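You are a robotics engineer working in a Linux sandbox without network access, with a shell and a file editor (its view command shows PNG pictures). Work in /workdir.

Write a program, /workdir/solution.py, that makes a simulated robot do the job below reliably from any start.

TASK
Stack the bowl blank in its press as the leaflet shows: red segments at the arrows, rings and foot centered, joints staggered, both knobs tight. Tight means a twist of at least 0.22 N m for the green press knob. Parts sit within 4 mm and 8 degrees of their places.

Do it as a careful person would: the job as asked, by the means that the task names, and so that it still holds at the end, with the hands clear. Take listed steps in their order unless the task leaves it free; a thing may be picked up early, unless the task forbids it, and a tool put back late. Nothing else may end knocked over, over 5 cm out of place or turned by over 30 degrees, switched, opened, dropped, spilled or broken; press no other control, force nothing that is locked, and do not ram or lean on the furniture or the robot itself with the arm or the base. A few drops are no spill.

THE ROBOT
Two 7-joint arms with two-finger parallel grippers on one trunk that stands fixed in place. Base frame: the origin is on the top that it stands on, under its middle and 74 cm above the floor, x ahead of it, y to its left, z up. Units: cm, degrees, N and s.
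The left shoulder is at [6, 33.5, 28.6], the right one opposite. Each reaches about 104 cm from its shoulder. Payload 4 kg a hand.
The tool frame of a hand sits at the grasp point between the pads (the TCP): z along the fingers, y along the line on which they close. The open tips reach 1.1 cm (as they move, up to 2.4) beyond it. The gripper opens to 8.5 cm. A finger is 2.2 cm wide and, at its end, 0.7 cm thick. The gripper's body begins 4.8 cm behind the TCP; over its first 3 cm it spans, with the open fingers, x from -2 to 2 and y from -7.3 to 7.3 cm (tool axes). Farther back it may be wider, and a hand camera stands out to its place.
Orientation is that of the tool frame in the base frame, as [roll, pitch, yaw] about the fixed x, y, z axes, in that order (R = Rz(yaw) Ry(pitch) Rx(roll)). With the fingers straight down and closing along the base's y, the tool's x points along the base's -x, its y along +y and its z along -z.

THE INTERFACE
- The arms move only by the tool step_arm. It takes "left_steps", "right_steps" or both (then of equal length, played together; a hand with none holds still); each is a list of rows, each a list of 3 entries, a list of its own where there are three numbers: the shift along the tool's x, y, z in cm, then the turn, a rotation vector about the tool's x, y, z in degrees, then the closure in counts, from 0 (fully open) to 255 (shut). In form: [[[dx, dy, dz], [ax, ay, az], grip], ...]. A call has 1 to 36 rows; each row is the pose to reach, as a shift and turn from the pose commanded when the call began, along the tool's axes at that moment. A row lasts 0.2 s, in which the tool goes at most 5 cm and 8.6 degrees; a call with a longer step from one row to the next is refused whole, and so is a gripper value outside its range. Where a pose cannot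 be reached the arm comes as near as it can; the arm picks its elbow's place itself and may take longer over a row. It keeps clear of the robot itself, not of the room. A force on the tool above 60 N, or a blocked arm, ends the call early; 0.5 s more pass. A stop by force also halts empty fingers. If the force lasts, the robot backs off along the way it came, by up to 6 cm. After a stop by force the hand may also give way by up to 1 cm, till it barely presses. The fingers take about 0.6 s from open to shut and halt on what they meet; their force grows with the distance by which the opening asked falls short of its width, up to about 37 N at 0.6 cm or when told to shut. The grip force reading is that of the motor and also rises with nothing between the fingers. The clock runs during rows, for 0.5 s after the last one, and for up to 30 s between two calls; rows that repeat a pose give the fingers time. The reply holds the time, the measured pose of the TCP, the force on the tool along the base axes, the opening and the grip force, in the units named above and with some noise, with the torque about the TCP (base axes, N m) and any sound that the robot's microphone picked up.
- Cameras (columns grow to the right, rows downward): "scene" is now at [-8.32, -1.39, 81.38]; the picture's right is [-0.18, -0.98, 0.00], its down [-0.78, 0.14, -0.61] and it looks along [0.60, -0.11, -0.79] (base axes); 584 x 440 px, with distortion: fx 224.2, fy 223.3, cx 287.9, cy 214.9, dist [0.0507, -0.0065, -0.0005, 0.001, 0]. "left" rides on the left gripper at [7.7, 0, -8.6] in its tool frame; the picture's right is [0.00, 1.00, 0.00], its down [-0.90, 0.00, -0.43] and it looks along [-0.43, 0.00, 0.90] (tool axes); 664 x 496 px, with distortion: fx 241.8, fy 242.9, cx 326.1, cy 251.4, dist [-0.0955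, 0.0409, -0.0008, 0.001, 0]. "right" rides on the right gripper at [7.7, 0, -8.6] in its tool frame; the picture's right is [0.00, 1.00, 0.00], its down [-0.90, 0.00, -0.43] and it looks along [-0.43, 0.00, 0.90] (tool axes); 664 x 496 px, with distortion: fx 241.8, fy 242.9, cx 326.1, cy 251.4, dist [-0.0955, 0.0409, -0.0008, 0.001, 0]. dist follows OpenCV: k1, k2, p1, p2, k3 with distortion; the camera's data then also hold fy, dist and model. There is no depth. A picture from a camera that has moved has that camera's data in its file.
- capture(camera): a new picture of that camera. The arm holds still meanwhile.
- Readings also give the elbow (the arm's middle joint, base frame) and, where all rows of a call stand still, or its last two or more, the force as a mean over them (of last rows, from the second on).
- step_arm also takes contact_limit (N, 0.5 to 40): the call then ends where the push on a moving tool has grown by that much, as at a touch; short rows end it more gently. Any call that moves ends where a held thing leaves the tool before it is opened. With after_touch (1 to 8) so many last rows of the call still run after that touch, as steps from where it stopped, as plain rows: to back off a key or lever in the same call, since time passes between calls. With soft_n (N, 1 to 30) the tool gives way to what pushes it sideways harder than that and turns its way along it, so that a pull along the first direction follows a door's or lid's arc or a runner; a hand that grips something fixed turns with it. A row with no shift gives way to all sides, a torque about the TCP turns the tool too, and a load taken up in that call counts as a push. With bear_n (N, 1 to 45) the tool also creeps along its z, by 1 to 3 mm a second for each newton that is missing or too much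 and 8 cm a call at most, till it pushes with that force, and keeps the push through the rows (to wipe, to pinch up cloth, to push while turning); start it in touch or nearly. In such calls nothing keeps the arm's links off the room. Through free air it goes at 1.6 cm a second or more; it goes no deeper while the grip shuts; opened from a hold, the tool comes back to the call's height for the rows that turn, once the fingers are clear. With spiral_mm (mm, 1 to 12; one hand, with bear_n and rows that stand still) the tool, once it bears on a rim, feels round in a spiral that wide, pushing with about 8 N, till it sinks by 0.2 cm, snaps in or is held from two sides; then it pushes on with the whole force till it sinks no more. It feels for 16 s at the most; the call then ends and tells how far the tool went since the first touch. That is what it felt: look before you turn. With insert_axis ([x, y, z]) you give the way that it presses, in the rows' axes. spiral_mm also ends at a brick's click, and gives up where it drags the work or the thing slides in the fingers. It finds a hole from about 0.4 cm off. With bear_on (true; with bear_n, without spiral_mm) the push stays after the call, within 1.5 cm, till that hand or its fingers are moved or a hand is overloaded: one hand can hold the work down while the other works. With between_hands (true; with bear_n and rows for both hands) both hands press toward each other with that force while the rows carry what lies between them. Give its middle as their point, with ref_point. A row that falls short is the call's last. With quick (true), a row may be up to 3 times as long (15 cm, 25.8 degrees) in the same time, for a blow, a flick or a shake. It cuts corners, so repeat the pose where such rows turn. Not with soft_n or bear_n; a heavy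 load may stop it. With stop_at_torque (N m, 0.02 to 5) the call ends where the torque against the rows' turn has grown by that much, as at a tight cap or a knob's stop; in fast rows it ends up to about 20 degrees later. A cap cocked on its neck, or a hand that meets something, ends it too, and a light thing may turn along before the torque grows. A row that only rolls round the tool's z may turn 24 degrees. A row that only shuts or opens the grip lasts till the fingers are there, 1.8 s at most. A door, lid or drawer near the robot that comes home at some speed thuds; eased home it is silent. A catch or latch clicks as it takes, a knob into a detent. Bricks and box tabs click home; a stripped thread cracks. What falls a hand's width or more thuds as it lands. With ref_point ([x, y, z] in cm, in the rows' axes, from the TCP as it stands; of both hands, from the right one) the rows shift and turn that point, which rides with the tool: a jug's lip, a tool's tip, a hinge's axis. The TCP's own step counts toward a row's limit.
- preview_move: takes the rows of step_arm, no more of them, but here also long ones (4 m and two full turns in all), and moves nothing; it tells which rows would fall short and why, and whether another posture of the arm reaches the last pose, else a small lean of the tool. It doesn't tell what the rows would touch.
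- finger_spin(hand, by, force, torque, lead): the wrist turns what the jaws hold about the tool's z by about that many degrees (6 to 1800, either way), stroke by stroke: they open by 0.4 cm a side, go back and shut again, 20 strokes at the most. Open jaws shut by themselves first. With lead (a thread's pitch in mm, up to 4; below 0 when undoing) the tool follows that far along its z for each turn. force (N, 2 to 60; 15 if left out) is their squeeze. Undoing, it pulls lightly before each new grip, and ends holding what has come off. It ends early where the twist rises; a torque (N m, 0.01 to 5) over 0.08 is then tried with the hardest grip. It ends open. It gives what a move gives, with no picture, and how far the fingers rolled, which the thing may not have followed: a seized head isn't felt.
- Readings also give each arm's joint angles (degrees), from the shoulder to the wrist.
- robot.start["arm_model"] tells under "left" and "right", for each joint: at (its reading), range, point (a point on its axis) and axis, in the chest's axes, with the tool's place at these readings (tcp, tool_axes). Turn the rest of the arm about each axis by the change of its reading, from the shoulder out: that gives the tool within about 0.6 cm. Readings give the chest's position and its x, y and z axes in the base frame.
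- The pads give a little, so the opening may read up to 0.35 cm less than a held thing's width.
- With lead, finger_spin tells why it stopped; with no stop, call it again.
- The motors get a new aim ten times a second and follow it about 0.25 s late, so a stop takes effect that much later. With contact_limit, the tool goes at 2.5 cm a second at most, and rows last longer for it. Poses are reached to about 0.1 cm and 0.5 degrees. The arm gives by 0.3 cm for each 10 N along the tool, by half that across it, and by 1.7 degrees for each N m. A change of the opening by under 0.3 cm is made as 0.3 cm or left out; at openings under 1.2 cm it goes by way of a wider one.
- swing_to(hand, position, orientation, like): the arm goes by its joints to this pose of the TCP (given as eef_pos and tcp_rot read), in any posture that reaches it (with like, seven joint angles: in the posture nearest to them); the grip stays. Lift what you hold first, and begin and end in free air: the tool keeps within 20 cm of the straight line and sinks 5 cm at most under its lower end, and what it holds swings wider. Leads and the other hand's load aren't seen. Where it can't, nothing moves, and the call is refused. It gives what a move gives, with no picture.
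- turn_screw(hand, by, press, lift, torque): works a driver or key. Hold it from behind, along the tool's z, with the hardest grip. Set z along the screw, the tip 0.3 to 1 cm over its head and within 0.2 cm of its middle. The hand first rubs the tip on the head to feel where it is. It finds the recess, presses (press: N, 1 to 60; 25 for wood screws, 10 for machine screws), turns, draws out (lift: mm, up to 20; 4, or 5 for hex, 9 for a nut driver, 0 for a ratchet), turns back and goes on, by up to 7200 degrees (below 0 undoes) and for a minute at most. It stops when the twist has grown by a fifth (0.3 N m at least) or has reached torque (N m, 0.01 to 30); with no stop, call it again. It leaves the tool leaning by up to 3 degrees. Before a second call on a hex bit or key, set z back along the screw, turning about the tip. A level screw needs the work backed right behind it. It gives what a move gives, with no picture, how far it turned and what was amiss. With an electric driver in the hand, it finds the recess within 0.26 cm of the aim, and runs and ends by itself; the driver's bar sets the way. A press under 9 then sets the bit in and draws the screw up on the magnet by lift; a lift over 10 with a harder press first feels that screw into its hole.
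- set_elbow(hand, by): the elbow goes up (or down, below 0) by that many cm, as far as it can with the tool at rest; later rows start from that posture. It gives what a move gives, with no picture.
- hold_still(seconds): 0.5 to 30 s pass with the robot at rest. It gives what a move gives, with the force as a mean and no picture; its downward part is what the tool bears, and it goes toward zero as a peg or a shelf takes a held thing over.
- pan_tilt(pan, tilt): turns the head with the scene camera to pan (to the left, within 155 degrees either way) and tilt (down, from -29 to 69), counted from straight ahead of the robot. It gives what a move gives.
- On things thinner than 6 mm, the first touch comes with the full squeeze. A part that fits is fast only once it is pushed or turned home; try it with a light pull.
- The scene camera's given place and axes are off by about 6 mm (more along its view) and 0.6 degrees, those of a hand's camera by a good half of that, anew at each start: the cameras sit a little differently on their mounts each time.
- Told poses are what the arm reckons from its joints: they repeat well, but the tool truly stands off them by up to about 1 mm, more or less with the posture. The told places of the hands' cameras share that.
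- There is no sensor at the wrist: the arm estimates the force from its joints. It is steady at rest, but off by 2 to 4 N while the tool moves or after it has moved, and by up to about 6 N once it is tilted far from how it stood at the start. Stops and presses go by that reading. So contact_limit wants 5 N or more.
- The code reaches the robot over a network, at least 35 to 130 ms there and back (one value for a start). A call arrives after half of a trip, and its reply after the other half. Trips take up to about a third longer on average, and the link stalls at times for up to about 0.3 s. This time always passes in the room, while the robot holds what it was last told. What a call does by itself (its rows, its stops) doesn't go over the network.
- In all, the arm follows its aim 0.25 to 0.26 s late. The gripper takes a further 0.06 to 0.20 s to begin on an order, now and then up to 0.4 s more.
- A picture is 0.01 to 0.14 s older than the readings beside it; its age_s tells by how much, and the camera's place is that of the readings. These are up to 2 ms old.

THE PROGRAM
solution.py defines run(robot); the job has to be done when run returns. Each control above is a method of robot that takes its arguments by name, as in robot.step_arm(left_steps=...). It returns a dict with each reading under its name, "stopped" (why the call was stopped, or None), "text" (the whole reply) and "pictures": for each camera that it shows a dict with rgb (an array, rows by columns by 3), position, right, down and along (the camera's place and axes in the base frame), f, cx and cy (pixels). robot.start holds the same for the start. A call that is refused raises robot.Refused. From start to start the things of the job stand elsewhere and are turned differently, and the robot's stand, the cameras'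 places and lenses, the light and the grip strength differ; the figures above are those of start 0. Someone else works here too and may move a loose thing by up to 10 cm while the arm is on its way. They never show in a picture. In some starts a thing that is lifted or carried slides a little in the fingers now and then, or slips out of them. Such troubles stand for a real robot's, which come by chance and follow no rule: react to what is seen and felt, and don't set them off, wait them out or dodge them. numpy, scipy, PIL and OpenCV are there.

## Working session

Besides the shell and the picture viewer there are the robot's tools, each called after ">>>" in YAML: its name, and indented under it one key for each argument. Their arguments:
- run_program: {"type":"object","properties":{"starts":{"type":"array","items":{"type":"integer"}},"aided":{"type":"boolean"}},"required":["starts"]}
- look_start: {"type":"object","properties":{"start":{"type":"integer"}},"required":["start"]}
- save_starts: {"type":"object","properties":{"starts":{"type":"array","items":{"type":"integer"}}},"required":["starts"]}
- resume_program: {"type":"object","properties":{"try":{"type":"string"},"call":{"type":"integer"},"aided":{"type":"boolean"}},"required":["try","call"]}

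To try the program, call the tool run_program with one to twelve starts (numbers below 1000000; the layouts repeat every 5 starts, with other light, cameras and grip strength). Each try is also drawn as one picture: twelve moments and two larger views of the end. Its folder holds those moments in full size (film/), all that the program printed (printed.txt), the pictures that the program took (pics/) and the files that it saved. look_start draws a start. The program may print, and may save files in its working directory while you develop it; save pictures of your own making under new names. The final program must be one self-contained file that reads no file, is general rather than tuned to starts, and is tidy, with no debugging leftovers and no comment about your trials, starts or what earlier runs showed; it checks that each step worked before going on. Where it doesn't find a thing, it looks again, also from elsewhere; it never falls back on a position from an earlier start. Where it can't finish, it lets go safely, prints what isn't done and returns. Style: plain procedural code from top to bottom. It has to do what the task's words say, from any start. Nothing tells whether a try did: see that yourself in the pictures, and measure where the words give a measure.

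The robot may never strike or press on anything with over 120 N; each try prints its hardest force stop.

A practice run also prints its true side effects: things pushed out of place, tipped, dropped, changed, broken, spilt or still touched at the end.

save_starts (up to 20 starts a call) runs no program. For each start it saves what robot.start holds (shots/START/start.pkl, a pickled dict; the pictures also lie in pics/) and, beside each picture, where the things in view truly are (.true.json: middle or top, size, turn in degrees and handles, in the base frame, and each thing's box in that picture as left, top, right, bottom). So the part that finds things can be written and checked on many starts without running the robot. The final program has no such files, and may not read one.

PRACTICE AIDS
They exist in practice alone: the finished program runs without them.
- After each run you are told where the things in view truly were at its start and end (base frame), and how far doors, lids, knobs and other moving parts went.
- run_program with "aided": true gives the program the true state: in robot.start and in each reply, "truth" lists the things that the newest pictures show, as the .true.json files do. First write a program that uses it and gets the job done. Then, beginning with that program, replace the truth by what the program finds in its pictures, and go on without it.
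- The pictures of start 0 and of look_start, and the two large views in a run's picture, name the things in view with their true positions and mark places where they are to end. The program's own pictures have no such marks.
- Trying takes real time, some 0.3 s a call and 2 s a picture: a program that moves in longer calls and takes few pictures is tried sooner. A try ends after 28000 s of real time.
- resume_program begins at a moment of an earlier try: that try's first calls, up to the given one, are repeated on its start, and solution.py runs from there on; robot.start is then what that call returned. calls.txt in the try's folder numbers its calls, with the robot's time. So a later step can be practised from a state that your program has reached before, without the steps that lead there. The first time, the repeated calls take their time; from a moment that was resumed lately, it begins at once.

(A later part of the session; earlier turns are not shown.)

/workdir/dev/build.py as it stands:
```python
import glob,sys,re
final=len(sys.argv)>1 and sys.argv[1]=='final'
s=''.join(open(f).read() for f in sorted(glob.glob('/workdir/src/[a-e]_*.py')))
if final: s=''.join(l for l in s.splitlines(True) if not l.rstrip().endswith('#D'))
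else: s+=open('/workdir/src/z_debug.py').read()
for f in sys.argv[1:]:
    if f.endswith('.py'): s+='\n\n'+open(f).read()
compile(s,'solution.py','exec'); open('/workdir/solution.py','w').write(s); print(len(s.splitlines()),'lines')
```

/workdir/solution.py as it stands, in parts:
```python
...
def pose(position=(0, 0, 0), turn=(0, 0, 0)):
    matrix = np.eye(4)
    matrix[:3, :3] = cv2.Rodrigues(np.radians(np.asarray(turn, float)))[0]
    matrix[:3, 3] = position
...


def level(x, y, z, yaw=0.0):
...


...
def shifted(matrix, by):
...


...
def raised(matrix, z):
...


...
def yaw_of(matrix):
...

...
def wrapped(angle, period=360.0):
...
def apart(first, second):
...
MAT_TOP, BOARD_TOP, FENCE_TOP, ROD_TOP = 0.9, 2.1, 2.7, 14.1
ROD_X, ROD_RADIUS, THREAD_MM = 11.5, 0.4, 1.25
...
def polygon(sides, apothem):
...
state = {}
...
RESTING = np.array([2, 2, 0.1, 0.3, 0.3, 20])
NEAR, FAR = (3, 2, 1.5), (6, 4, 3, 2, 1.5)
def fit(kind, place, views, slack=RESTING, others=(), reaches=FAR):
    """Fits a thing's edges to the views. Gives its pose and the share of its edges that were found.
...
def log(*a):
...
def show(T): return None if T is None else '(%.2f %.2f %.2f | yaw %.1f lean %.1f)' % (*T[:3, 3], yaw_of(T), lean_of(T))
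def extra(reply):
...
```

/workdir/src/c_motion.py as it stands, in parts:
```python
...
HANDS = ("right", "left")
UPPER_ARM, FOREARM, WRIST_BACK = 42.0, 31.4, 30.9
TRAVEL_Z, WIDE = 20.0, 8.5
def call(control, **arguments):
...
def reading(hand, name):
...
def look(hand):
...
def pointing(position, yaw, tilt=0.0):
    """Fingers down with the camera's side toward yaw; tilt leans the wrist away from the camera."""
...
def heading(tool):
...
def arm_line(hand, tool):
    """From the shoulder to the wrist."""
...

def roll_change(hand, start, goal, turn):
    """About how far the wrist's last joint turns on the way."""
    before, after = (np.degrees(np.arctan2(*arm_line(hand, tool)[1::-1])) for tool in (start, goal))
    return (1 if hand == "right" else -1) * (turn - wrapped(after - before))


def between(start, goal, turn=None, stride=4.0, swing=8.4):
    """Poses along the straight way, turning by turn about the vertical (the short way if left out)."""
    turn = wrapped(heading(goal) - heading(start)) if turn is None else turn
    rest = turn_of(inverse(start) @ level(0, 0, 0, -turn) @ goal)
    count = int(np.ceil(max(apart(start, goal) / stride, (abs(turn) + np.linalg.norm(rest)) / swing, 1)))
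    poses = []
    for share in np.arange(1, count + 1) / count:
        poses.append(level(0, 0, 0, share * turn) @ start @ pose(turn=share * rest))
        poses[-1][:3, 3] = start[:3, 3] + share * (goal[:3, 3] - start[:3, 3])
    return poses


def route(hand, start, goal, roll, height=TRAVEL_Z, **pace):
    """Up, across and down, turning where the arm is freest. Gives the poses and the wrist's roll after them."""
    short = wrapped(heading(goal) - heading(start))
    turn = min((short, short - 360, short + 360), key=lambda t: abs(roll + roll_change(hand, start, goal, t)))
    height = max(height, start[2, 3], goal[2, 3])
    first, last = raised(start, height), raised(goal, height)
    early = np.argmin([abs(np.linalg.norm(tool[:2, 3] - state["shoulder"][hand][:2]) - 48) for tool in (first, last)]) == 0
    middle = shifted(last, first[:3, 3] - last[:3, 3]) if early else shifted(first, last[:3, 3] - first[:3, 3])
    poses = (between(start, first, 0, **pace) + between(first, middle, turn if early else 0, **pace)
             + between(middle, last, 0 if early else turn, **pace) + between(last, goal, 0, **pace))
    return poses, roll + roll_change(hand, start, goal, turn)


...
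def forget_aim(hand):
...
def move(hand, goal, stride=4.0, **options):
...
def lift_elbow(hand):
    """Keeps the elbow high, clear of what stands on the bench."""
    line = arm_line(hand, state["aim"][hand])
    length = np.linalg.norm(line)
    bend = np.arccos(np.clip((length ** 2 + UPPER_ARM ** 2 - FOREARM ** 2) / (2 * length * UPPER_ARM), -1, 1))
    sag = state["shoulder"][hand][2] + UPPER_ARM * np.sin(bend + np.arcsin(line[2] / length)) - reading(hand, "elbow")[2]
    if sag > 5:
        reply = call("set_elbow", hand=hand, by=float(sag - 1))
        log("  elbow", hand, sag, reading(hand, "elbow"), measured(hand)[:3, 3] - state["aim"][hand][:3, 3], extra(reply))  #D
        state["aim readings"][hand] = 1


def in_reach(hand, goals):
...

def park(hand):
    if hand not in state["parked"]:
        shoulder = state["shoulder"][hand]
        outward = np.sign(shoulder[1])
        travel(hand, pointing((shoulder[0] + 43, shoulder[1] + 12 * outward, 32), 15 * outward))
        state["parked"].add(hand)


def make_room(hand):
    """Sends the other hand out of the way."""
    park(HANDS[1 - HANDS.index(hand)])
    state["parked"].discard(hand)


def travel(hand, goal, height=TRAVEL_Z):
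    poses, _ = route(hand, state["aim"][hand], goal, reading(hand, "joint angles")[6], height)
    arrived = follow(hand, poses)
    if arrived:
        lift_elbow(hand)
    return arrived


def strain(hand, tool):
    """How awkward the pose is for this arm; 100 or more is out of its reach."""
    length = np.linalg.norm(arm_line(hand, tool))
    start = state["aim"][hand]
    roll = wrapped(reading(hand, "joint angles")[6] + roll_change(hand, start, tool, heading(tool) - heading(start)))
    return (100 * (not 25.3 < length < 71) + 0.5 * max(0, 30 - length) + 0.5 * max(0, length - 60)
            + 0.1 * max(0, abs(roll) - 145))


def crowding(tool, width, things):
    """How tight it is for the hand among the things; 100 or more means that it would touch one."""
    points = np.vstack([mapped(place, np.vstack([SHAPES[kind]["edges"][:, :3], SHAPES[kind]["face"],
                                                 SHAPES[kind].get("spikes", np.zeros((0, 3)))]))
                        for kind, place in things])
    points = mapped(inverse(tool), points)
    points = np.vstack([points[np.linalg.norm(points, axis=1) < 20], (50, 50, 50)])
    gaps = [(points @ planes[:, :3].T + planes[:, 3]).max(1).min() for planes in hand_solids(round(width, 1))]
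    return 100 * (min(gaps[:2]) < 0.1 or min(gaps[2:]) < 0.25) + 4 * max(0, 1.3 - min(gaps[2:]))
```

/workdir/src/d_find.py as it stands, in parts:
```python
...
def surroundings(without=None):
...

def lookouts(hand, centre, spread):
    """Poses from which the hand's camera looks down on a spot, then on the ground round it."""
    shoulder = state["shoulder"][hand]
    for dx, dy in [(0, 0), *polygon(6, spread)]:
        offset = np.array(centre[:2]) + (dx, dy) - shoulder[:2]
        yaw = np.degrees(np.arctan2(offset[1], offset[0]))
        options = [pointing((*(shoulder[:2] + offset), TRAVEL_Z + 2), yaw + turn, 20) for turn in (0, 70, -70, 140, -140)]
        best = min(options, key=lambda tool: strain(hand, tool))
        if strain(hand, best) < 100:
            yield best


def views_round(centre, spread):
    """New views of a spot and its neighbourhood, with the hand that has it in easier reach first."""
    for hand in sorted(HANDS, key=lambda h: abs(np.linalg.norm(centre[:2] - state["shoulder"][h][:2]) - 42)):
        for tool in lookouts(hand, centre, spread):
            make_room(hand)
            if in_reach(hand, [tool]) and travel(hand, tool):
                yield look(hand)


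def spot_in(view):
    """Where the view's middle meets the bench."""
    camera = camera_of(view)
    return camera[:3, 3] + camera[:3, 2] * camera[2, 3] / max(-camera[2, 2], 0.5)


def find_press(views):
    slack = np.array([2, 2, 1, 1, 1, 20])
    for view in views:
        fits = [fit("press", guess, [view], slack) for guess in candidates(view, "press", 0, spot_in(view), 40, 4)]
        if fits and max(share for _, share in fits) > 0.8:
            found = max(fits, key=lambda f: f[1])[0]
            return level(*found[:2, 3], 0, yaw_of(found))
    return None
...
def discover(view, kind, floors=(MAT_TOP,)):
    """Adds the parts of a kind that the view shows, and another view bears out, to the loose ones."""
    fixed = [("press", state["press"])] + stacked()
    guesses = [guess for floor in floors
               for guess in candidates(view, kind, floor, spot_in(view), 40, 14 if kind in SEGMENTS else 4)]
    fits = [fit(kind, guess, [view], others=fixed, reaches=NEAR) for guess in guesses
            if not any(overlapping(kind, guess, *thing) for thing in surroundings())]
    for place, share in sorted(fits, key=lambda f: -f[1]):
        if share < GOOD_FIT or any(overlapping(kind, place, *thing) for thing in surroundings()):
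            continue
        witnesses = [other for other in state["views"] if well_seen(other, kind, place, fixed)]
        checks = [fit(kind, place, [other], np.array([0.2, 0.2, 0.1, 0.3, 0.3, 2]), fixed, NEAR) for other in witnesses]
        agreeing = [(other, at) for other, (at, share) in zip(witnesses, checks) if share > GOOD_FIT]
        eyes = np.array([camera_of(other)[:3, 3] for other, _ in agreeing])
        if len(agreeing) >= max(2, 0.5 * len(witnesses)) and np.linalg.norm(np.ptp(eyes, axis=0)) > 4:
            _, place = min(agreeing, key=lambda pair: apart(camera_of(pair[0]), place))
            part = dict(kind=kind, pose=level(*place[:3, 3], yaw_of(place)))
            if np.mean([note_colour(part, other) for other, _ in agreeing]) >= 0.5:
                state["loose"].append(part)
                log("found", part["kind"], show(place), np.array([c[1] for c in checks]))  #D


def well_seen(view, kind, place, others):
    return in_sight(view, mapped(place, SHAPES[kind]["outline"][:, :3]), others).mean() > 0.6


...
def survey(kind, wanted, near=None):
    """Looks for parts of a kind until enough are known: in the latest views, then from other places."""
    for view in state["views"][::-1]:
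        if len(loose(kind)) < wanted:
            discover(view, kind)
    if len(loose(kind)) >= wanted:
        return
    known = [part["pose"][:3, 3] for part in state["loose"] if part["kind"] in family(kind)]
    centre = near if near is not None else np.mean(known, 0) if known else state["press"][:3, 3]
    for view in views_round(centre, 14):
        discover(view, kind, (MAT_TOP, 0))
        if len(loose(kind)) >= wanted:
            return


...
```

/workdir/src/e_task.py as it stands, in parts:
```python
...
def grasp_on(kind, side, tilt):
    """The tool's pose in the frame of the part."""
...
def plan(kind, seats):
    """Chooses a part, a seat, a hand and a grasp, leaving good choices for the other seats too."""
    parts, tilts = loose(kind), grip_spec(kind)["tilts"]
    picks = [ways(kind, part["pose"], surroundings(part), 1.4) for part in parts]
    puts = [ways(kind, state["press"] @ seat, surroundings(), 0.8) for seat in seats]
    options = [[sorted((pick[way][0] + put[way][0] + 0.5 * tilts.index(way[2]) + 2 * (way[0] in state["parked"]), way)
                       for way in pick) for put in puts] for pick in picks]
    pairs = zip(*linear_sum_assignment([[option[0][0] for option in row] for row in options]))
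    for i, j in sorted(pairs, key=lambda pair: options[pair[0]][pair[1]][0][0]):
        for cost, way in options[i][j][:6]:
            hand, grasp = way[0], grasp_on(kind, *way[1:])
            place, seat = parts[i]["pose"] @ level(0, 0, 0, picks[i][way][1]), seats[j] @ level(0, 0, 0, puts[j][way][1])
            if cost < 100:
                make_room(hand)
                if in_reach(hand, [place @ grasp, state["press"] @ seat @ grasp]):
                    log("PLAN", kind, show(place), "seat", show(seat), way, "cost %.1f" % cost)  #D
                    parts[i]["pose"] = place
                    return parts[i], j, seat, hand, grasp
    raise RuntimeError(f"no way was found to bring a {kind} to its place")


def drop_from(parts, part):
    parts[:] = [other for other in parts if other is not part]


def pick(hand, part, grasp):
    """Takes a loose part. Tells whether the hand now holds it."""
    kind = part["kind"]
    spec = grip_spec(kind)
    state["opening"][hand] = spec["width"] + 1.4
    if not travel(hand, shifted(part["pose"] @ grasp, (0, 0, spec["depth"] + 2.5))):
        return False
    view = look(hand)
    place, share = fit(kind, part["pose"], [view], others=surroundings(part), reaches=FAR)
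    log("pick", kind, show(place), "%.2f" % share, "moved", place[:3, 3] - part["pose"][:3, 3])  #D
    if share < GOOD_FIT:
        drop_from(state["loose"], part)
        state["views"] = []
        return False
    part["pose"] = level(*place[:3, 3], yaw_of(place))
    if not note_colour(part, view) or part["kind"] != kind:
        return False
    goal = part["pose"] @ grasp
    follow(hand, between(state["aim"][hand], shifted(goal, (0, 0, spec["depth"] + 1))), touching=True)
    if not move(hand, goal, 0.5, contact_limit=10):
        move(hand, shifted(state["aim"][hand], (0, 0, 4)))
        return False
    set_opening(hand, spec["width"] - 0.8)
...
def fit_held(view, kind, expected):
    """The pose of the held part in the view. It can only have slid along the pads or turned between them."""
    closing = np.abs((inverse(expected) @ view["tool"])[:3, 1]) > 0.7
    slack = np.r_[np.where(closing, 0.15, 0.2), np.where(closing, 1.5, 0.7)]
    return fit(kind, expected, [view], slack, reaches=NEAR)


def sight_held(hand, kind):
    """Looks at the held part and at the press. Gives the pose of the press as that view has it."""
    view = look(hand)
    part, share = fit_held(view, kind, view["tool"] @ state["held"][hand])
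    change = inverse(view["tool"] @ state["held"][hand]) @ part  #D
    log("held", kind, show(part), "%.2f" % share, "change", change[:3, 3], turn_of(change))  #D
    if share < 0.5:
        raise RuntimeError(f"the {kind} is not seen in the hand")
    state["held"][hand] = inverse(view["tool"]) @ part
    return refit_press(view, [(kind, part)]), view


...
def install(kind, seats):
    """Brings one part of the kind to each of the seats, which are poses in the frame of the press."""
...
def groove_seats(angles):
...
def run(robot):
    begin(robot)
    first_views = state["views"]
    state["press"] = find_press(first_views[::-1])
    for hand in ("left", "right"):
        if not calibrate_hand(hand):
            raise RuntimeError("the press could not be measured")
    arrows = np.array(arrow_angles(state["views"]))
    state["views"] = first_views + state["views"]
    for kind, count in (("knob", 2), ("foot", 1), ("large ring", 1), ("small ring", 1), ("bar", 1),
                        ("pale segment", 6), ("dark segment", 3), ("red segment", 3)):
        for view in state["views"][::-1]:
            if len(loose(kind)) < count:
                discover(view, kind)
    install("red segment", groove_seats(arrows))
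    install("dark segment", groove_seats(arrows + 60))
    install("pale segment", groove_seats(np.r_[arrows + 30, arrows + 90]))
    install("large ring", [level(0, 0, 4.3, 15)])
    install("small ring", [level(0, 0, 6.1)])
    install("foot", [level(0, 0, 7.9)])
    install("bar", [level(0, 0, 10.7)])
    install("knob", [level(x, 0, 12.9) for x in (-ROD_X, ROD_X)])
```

View /workdir/runs/008_start0/film.png

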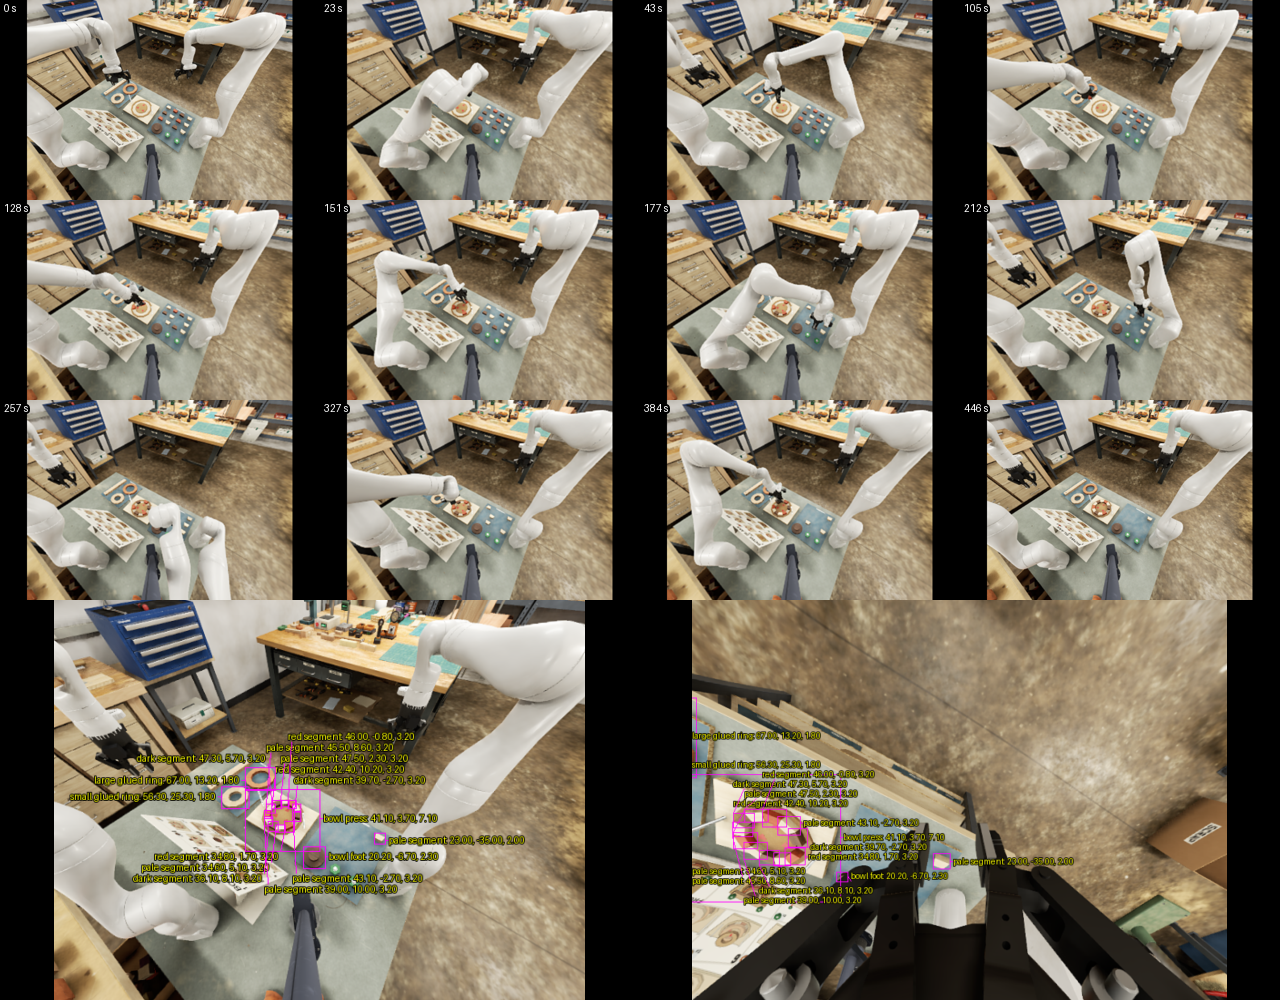

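```bash
cd /workdir; python3 - <<'E'
s=open('src/c_motion.py').read()
old=s[s.index('def roll_change'):s.index('def between')]
new='''def high_elbow(hand, tool):
    """From the shoulder to the elbow, when the elbow is as high as it can be."""
    line = arm_line(hand, tool)
    length = np.linalg.norm(line)
    bend = np.arccos(np.clip((length ** 2 + UPPER_ARM ** 2 - FOREARM ** 2) / (2 * length * UPPER_ARM), -1, 1))
    rise = bend + np.arcsin(line[2] / length)
    return UPPER_ARM * np.r_[np.cos(rise) * line[:2] / np.linalg.norm(line[:2]), np.sin(rise)]


def bearing(hand, tool):
    line = arm_line(hand, tool)
    return np.degrees(np.arctan2(line[1], line[0]))


def roll_change(hand, start, goal, turn):
    """About how far the wrist's last joint turns on the way."""
    return (1 if hand == "right" else -1) * (turn - wrapped(bearing(hand, goal) - bearing(hand, start)))


'''
s=s.replace(old,new)
old=s[s.index('    height = max(height, start'):s.index('    return poses, roll + roll_change')]
new='''    first, last = (raised(tool, max(height, tool[2, 3])) for tool in (start, goal))
    way = np.linspace(first[:3, 3], last[:3, 3], 9)
    spot = min(way, key=lambda point: abs(np.linalg.norm(point[:2] - state["shoulder"][hand][:2]) - 47))
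    before, after = shifted(first, spot - way[0]), shifted(last, spot - way[-1])
    legs = ((start, first, 0), (first, before, 0), (before, after, turn), (after, last, 0), (last, goal, 0))
    poses = [tool for leg in legs if leg[2] or not np.allclose(*leg[:2]) for tool in between(*leg, **pace)] or [goal]
'''
s=s.replace(old,new)
old=s[s.index('    line = arm_line(hand, state["aim"][hand])'):s.index('    if sag > 5')]
s=s.replace(old,'''    sag = state["shoulder"][hand][2] + high_elbow(hand, state["aim"][hand])[2] - reading(hand, "elbow")[2]
''')
old=s[s.index('def park'):s.index('def make_room')]
new='''def park(hand):
    """Takes the hand out to its own side and, there, unwinds the arm's joints."""
    if hand in state["parked"]:
        return
    shoulder = state["shoulder"][hand]
    outward = np.sign(shoulder[1])
    spot = pointing((shoulder[0] + 45, shoulder[1] + 12 * outward, 32), 15 * outward)
    if not travel(hand, spot) or np.abs(reading(hand, "joint angles")[[0, 2, 4]]).max() > 45:
        move(hand, raised(state["aim"][hand], spot[2, 3]))
        try:
            call("swing_to", hand=hand, position=spot[:3, 3].tolist(), like=[0, 20, 0, 80, 0, 80, 0],
                 orientation=Rotation.from_matrix(spot[:3, :3]).as_euler("xyz", degrees=True).tolist())
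            log("  swing", hand, reading(hand, "joint angles"), extra(state["readings"]))  #D
        except state["robot"].Refused as refusal:
            print(f"The {hand} arm stays as it is: {refusal}")
        forget_aim(hand)
    state["parked"].add(hand)


'''
s=s.replace(old,new)
old=s[s.index('def strain'):s.index('def crowding')]
new='''def strain(hand, tool):
    """How awkward the pose is for this arm; 100 or more is out of its reach."""
    line, elbow = arm_line(hand, tool), high_elbow(hand, tool)
    length = np.linalg.norm(line)
    forward = np.degrees(np.arcsin(elbow[:2] @ line[:2] / np.linalg.norm(line[:2]) / UPPER_ARM))
    wrist_bend = np.degrees(np.arccos(np.clip((line - elbow) @ tool[:3, 2] / FOREARM, -1, 1)))
    roll = abs(wrapped(heading(tool) - bearing(hand, tool)))
    return (100 * (not 25.3 < length < 71.5 or wrist_bend > 114) + 0.4 * max(0, 33 - length, length - 63)
            + 0.2 * max(0, 10 - forward) + 0.15 * max(0, wrist_bend - 95) + 0.06 * max(0, roll - 135))


'''
s=s.replace(old,new)
open('src/c_motion.py','w').write(s)

s=open('src/d_find.py').read()
old=s[s.index('def lookouts'):s.index('def spot_in')]
new='''def views_round(centre, spread):
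    """New views, two from each place: over a spot first, then over the ground round it."""
    for offset in [(0, 0), *polygon(6, spread)]:
        spot, options = centre[:2] + offset, []
        for hand in HANDS:
            outward = spot - state["shoulder"][hand][:2]
            yaw = np.degrees(np.arctan2(outward[1], outward[0]))
            for turn, tilt in ((0, 20), (70, 20), (-70, 20), (140, 20), (-140, 20), (0, 40)):
                tool = pointing((*spot, TRAVEL_Z + 2), yaw + turn, tilt)
                options.append((strain(hand, tool) + 3 * (hand in state["parked"]) + 0.002 * abs(turn) + 0.02 * tilt, hand, tool))
        for cost, hand, tool in sorted(options, key=lambda option: option[0])[:3]:
            if cost < 8:
                make_room(hand)
                if in_reach(hand, [tool]) and travel(hand, tool):
                    look(hand)
                    move(hand, tool @ pose((0, 6, 0)))
                    look(hand)
                    yield state["views"][-2:]
                    break


'''
s=s.replace(old,new)
s=s.replace('''    for view in views_round(centre, 14):
        discover(view, kind, (MAT_TOP, 0))
''','''    for views in views_round(centre, 14):
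        discover(views[0], kind, (MAT_TOP, 0))
''')
s=s.replace('''            part = dict(kind=kind, pose=level(*place[:3, 3], yaw_of(place)))''','''            part = dict(kind=kind, pose=settled(place))''')
s=s.replace('''def well_seen''','''def settled(place):
    """A fitted pose set level and onto the nearest floor."""
    floor = min((0, MAT_TOP, BOARD_TOP, FENCE_TOP), key=lambda z: abs(z - place[2, 3]))
    return level(*place[:2, 3], floor if abs(floor - place[2, 3]) < 0.3 else place[2, 3], yaw_of(place))


def well_seen''')
open('src/d_find.py','w').write(s)

s=open('src/e_task.py').read()
s=s.replace('''    part["pose"] = level(*place[:3, 3], yaw_of(place))''','''    part["pose"] = settled(place)''')
s=s.replace('''place, share = fit(kind, part["pose"], [view], others=surroundings(part), reaches=FAR)''','''place, share = fit(kind, part["pose"], [view], RESTING * (1, 1, 0.3, 1, 1, 1), surroundings(part))''')
old=s[s.index('    slack = np.r_[np.where(closing'):s.index('def sight_held')]
new='''    firm = fit(kind, expected, [view], np.array([0.1, 0.1, 0.02, 0.3, 0.3, 0.7]), reaches=NEAR)
    if firm[1] > 0.8:
        return firm
    log("NOTE firm fit", kind, firm[1])  #D
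    slack = np.r_[np.where(closing, 0.15, 0.3), np.where(closing, 3, 0.7)]
    return fit(kind, expected, [view], slack)


'''
s=s.replace(old,new)
old=s[s.index('    pairs = zip('):s.index('def drop_from')]
new='''    pairs = sorted(zip(*linear_sum_assignment([[option[0][0] for option in row] for row in options])),
                   key=lambda pair: -options[pair[0]][pair[1]][0][0])
    choices = [(cost + 0.7 * rank, i, j, way) for rank, (i, j) in enumerate(pairs)
               for cost, way in options[i][j] if cost < 100
               for cost in [cost - options[i][j][0][0]]]
    for attempt in range(2):
        for cost, i, j, way in sorted(choices)[:8]:
            hand, grasp = way[0], grasp_on(kind, *way[1:])
            place, seat = parts[i]["pose"] @ level(0, 0, 0, picks[i][way][1]), seats[j] @ level(0, 0, 0, puts[j][way][1])
            make_room(hand)
            if in_reach(hand, [place @ grasp, state["press"] @ seat @ grasp]):
                log("PLAN", kind, show(place), "seat", show(seat), way, "cost %.1f %.1f" % (picks[i][way][0], puts[j][way][0]))  #D
                parts[i]["pose"] = place
                return parts[i], j, seat, hand, grasp
        for hand in HANDS:
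            park(hand)
    raise RuntimeError(f"no way was found to bring a {kind} to its place")


'''
s=s.replace(old,new)
old=s[s.index('    install("red segment"'):]
new='''    state["arrows"] = arrows  #D
    build(arrows)


def build(arrows):
    for kind, seats in (("red segment", groove_seats(arrows)),
                        ("dark segment", groove_seats(arrows + 60)),
                        ("pale segment", groove_seats(np.r_[arrows + 30, arrows + 90])),
                        ("large ring", [level(0, 0, 4.3, 15)]),
                        ("small ring", [level(0, 0, 6.1)]),
                        ("foot", [level(0, 0, 7.9)]),
                        ("bar", [level(0, 0, 10.7)]),
                        ("knob", [level(x, 0, 12.9) for x in (-ROD_X, ROD_X)])):
        install(kind, [seat for seat in seats if all(apart(seat, place) > 1 for _, place in state["stack"])])
'''
s=s.replace(old,new)
open('src/e_task.py','w').write(s)
E
cat > dev/resume.py <<'E'
"""python3 dev/resume.py runs/DIR CALL [extra.py] : builds a solution.py that goes on from a checkpoint"""
import sys,base64,subprocess
d,n=sys.argv[1],int(sys.argv[2])
b=base64.b64encode(open(f'{d}/state_{n:03d}.pkl','rb').read()).decode()
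body=open(sys.argv[3]).read() if len(sys.argv)>3 else 'def go_on():\n    build(state.get("arrows", np.array([30,150,270])))\n'
open('/tmp/res.py','w').write(f'''{body}
def run(robot):
    import pickle, base64
    state.update(pickle.loads(base64.b64decode("{b}")))
    state.update(robot=robot, views=[], readings={{}})
    call("hold_still", seconds=0.5)
    go_on()
''')
subprocess.run(['python3','dev/build.py','/tmp/res.py'])
E
python3 dev/resume.py runs/008_start0 245
```

```text
1111 lines
```

>>> resume_program:
  try: "008_start0"
  call: 245

```text
start 0: the program crashed; ended at 625 s after 112 calls; force stops 0; side effects: none; picture: runs/009_start0/film.png
truly, at the start (base frame, cm): bowl press middle [41.1, 3.7, 7.1], turned 48.0 degrees; red segment middle [23.1, -25.6, 2.0], turned 135.0 degrees; pale segment middle [23.0, -35.0, 2.0], turned -42.0 degrees; dark segment middle [18.4, -20.9, 2.0], turned 139.0 degrees; pale segment middle [37.2, -20.8, 2.0], turned 138.0 degrees; red segment middle [27.9, -11.5, 2.0], turned 136.0 degrees; pale segment middle [27.8, -20.9, 2.0], turned -47.0 degrees; dark segment middle [27.7, -30.3, 2.0], turned 131.0 degrees; pale segment middle [13.6, -25.7, 2.0], turned -49.0 degrees; red segment middle [32.5, -25.5, 2.0], turned -47.0 degrees; pale segment middle [23.1, -16.2, 2.0], turned -44.0 degrees; dark segment middle [32.5, -16.1, 2.0], turned 138.0 degrees; pale segment middle [18.3, -30.3, 2.0], turned -41.0 degrees; large glued ring middle [67.0, 13.2, 1.8], turned 42.0 degrees; small glued ring middle [56.3, 25.3, 1.8], turned 52.0 degrees; bowl foot middle [20.2, -6.7, 2.3], turned 45.0 degrees
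truly, at the end (base frame, cm): bowl press middle [41.1, 3.7, 7.1], turned 48.0 degrees; red segment middle [34.8, 1.7, 3.2], turned -162.0 degrees; pale segment middle [36.5, -1.2, 3.2], turned -132.0 degrees; dark segment middle [39.7, -2.7, 3.2], turned -102.0 degrees; pale segment middle [34.6, 5.1, 3.2], turned 168.0 degrees; pale segment middle [47.5, 2.3, 3.2], turned -12.0 degrees; dark segment middle [47.3, 5.7, 3.2], turned 18.0 degrees; red segment middle [46.0, -0.8, 3.2], turned -42.0 degrees; pale segment middle [43.2, -2.7, 3.2], turned -72.0 degrees; dark segment middle [36.1, 8.1, 3.2], turned 138.0 degrees; large glued ring middle [41.0, 3.8, 5.2], turned 33.0 degrees; small glued ring middle [41.0, 3.8, 7.0], turned 48.0 degrees; bowl foot middle [41.0, 3.8, 9.3], turned 25.0 degrees; press bar middle [41.0, 3.7, 11.8], turned -132.0 degrees; green press knob middle [7.8, -19.1, 2.5], turned 45.0 degrees; green press knob middle [13.3, -13.6, 2.5], turned 45.0 degrees
PLACED pale segment 1.00 error [ 0.03 -0.05  0.13] [-0.01 -0.17 -0.13]
PLACED large ring 0.89 error [0.11 0.   0.07] [0.04 0.05 0.01]
PLACED small ring 1.00 error [0.09 0.05 0.09] [-0.05 -0.17 -0.07]
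PLACED foot 0.99 error [-0.11  0.14  0.03] [ 0.07 -0.11 -0.  ]
PLACED bar 0.96 error [-0.04  0.04  0.08] [-0.28 -0.16  0.07]
Traceback (most recent call last):
  File "solution.py", line 1111, in run
    go_on()
    ~~~~~^^
  File "solution.py", line 1104, in go_on
    build(state.get("arrows", np.array([30,150,270])))
    ~~~~~^^^^^^^^^^^^^^^^^^^^^^^^^^^^^^^^^^^^^^^^^^^^^
  File "solution.py", line 1088, in build
    install(kind, [seat for seat in seats if all(apart(seat, place) > 1 for _, place in state["stack"])])
    ~~~~~~~^^^^^^^^^^^^^^^^^^^^^^^^^^^^^^^^^^^^^^^^^^^^^^^^^^^^^^^^^^^^^^^^^^^^^^^^^^^^^^^^^^^^^^^^^^^^^^
  File "solution.py", line 1016, in install
    part, index, seat, hand, grasp = plan(kind, seats)
                                     ~~~~^^^^^^^^^^^^^
  File "solution.py", line 874, in plan
    raise RuntimeError(f"no way was found to bring a {kind} to its place")
RuntimeError: no way was found to bring a knob to its place
```

```bash
cd /workdir && ls && wc -l src/*.py && cat src/a_shapes.py
```

```text
dev
pics
runs
shots
solution.py
src
start0
v
  214 src/a_shapes.py
  220 src/b_vision.py
  200 src/c_motion.py
  177 src/d_find.py
  277 src/e_task.py
   12 src/z_debug.py
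 1100 total
"""Stacks the segmented bowl blank in its press and clamps it.

Lengths are in cm and angles in degrees. A pose is a 4 x 4 matrix. Every thing is found by
matching its edges in the pictures of the hand cameras.
"""
import functools

import cv2
import numpy as np
from scipy.optimize import linear_sum_assignment
from scipy.spatial import ConvexHull
from scipy.spatial.transform import Rotation


# ---------------------------------------------------------------- geometry

def pose(position=(0, 0, 0), turn=(0, 0, 0)):
    matrix = np.eye(4)
    matrix[:3, :3] = cv2.Rodrigues(np.radians(np.asarray(turn, float)))[0]
    matrix[:3, 3] = position
    return matrix


def level(x, y, z, yaw=0.0):
    return pose((x, y, z), (0, 0, yaw))


def inverse(matrix):
    return np.linalg.inv(matrix)


def mapped(matrix, points):
    return np.asarray(points, float) @ matrix[:3, :3].T + matrix[:3, 3]


def shifted(matrix, by):
    return pose(by) @ matrix


def nudged(matrix, change):
    """The pose shifted by change[:3] and turned about its own origin by change[3:], in base axes."""
    result = pose(turn=change[3:]) @ matrix
    result[:3, 3] = matrix[:3, 3] + change[:3]
    return result


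def raised(matrix, z):
    return shifted(matrix, (0, 0, z - matrix[2, 3]))


def turn_of(matrix):
    return Rotation.from_matrix(matrix[:3, :3]).as_rotvec(degrees=True)


def yaw_of(matrix):
    return np.degrees(np.arctan2(matrix[1, 0], matrix[0, 0]))


def lean_of(matrix):
    return np.degrees(np.arccos(np.clip(matrix[2, 2], -1, 1)))


def wrapped(angle, period=360.0):
    return (angle + period / 2) % period - period / 2


def apart(first, second):
    return np.linalg.norm(first[:3, 3] - second[:3, 3])


# ---------------------------------------------------------------- the things

MAT_TOP, BOARD_TOP, FENCE_TOP, ROD_TOP = 0.9, 2.1, 2.7, 14.1
ROD_X, ROD_RADIUS, THREAD_MM = 11.5, 0.4, 1.25
GROOVE_RADIUS = 6.63
SEGMENTS = ("red segment", "dark segment", "pale segment")


def polygon(sides, apothem):
    angles = (np.arange(sides) + 0.5) * 2 * np.pi / sides
    return np.c_[np.cos(angles), np.sin(angles)] * apothem / np.cos(np.pi / sides)


def rectangle(half_x, half_y):
    return polygon(4, 1) * (half_x, half_y)


def at_height(outline, z):
    return np.c_[outline, np.full(len(outline), float(z))]


def solid(corners):
    """The planes of the convex body round the corners; inside, all of them read below zero."""
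    return np.unique(ConvexHull(corners).equations.round(5), axis=0)


def prism(outline, low, high):
    return solid(np.vstack([at_height(outline, low), at_height(outline, high)]))


def hoop(inner, outer, low, high):
    inside, outside = polygon(12, inner), polygon(12, outer)
    return [prism(np.array([inside[i - 1], inside[i], outside[i], outside[i - 1]]), low, high) for i in range(12)]


def rim(outline, z, step, facing=0, rise=0):
    """Samples of a level edge, as rows of: point, direction, its wall's normal, the rise to that wall's other edge."""
    rows = []
    for start, end in zip(outline, np.roll(outline, -1, 0)):
        length = np.linalg.norm(end - start)
        dx, dy = (end - start) / length
        count = max(1, round(length / step) - 1)
        for share in (np.arange(count) + 1) / (count + 1):
            rows.append([*(start + share * (end - start)), z, dx, dy, 0, facing * dy, -facing * dx, 0, rise])
    return np.array(rows)


def wall(outline, low, high, step, facing=1):
    return np.vstack([rim(outline, high, step, facing, low - high), rim(outline, low, step, facing, high - low)])


def segment_shape(colour):
    outline = np.array([[1.2, -2.05], [1.2, 2.05], [-1.2, 1.41], [-1.2, -1.41]])
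    uprights = [[x, y, z, 0, 0, 1, 0, 0, 0, 0] for x, y in outline for z in (0.7, 1.1, 1.5)]
    return dict(edges=np.vstack([wall(outline, 0, 2.2, 0.24), uprights]), solids=[prism(outline, 0, 2.2)],
                outline=rim(outline, 2.2, 0.5), face=at_height(np.vstack([0.3 * outline, 0.7 * outline]), 2.2),
                colour=colour, period=360, yaw_step=8, height=2.2)


def ring_shape(inner, outer, colour):
    inside, outside = polygon(12, inner), polygon(12, outer)
    return dict(edges=np.vstack([wall(outside, 0, 1.8, 0.6), wall(inside, 0, 1.8, 0.45, -1)]),
                solids=hoop(inner, outer, 0, 1.8), outline=np.vstack([rim(outside, 1.8, 1.2), rim(inside, 1.8, 0.8)]),
                face=at_height(polygon(12, (inner + outer) / 2), 1.8), colour=colour, period=30, yaw_step=5, height=1.8)


def foot_shape():
    disc, tenon = polygon(64, 4.4), polygon(40, 2.2)
    return dict(edges=np.vstack([wall(disc, 0, 1.2, 1), rim(tenon, 2.8, 1)]),
                solids=[prism(polygon(16, 4.3), 0, 1.2), prism(polygon(16, 2.15), 1.2, 2.8)],
                outline=rim(disc, 1.2, 1), face=at_height(np.vstack([polygon(8, 3.6), polygon(4, 1)]), 1.2),
                colour=(0.30, -0.20, 75), period=1, yaw_step=1, height=2.8)


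def bar_shape():
    outline, hole = rectangle(13.3, 1.8), polygon(12, 0.48)
    holes = [rim(hole + (x, 0), 2.2, 1) for x in (-ROD_X, ROD_X)]
    ends = [row for row in wall(outline, 0, 2.2, 0.3) if abs(row[4]) > 0.5]
    sides = [row for row in wall(outline, 0, 2.2, 0.8) if abs(row[4]) < 0.5]
    return dict(edges=np.vstack([ends, sides, *holes]), solids=[prism(outline, 0, 2.2)],
                outline=np.vstack([rim(outline, 2.2, 2), [row for row in ends if row[2] > 0]]),
                face=at_height(np.c_[np.linspace(-10, 10, 9), np.zeros(9)], 2.2),
                colour=(0.09, -0.15, 205), period=180, yaw_step=1.5, height=2.2)


def knob_shape():
    angles = np.arange(48) * np.pi / 24
    head = np.c_[np.cos(angles), np.sin(angles)] * (1.92 + 0.15 * np.cos(6 * angles))[:, None]
    return dict(edges=np.vstack([wall(head, 1.9, 3.05, 1), rim(polygon(20, 0.84), 3.05, 1)]),
                solids=[prism(polygon(12, 1.75), 1.9, 3.05), prism(polygon(12, 0.8), 0, 1.9)],
                outline=rim(head, 3.05, 1), face=at_height(polygon(8, 1.3), 3.05),
                colour=(-0.60, -0.40, 135), period=60, yaw_step=10, height=3.05)


def press_shape():
    board, outer, inner, disc = rectangle(13.5, 10), polygon(12, 9.23), polygon(12, 7.9), polygon(12, 5.35)
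    rods = [prism(polygon(8, ROD_RADIUS) + (x, 0), BOARD_TOP, ROD_TOP) for x in (-ROD_X, ROD_X)]
    edges = [rim(board, BOARD_TOP, 1.2), wall(outer, BOARD_TOP, FENCE_TOP, 0.7),
             wall(inner, BOARD_TOP, FENCE_TOP, 0.7, -1), wall(disc, BOARD_TOP, FENCE_TOP, 0.6)]
    shafts = [(x, 0, z) for x in (-ROD_X, ROD_X) for z in np.arange(ROD_TOP, BOARD_TOP, -0.5)]
    return dict(edges=np.vstack(edges), spikes=np.vstack([at_height(polygon(4, 0.3), 0) + point for point in shafts]),
                solids=[prism(board, 0, BOARD_TOP), prism(disc, BOARD_TOP, FENCE_TOP), *rods,
                        *hoop(7.9, 9.23, BOARD_TOP, FENCE_TOP)],
                outline=np.vstack([rim(o, FENCE_TOP, 3) for o in (outer, inner, disc, board)]),
                face=at_height(np.vstack([polygon(12, 8.3), polygon(6, 1.5)]), FENCE_TOP),
                colour=(0.20, -0.35, 155), period=180, yaw_step=3, height=FENCE_TOP)


# Colours are log(red / green), log(blue / green) and the green value.
SHAPES = {
    "press": press_shape(),
    "red segment": segment_shape((0.61, -0.28, 105)),
    "dark segment": segment_shape((0.27, -0.20, 100)),
    "pale segment": segment_shape((0.04, -0.08, 220)),
    "large ring": ring_shape(4.6, 7.2, (0.26, -0.30, 165)),
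    "small ring": ring_shape(3.0, 6.0, (0.09, -0.13, 210)),
    "foot": foot_shape(),
    "bar": bar_shape(),
    "knob": knob_shape(),
}


def tip_length(width):
    """How far the finger tips reach beyond the grasp point at this opening."""
    return np.sqrt(5.75 ** 2 - (width / 2 - 0.565) ** 2) - 3.3


def hand_corners(width):
    """The hand as convex bodies in the tool frame, the two pads first."""
    half, tip = width / 2, tip_length(width)
    pad = [(half, tip), (half + 0.7, tip), (half + 0.9, tip - 3.75), (half, tip - 3.75)]
    finger = [(half, tip - 3.6), (half + 1.5, tip - 3.6), (half + 3.1, tip - 4.9), (half + 3.1, tip - 5.6), (half, tip - 5.6)]
    links = [(half, tip - 5.0), (half + 3.1, tip - 5.0), (6.4 + 0.15 * (width - 2.4), -6.9), (4.0, -10), (0.5, -10), (0.5, -8)]
    bodies = [[(x, side * y, z) for x in (-depth, depth) for y, z in outline]
              for outline, depth in ((pad, 1.1), (finger, 1.4), (links, 1.95)) for side in (-1, 1)]
    bodies.append([(x, y, z) for x, y in rectangle(2, 4) for z in (-5.6, -10)])
    bodies.append([(x, y, z) for x, y in polygon(12, 4.2) for z in (-8.5, -31)])
    bodies.append([(x, y, z) for x in (3, 10) for y in (-2.3, 2.3) for z in (-8.5, -14)])
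    return [np.array(body, float) for body in bodies]


@functools.lru_cache(maxsize=None)
def hand_solids(width):
    return [solid(corners) for corners in hand_corners(width)]
```

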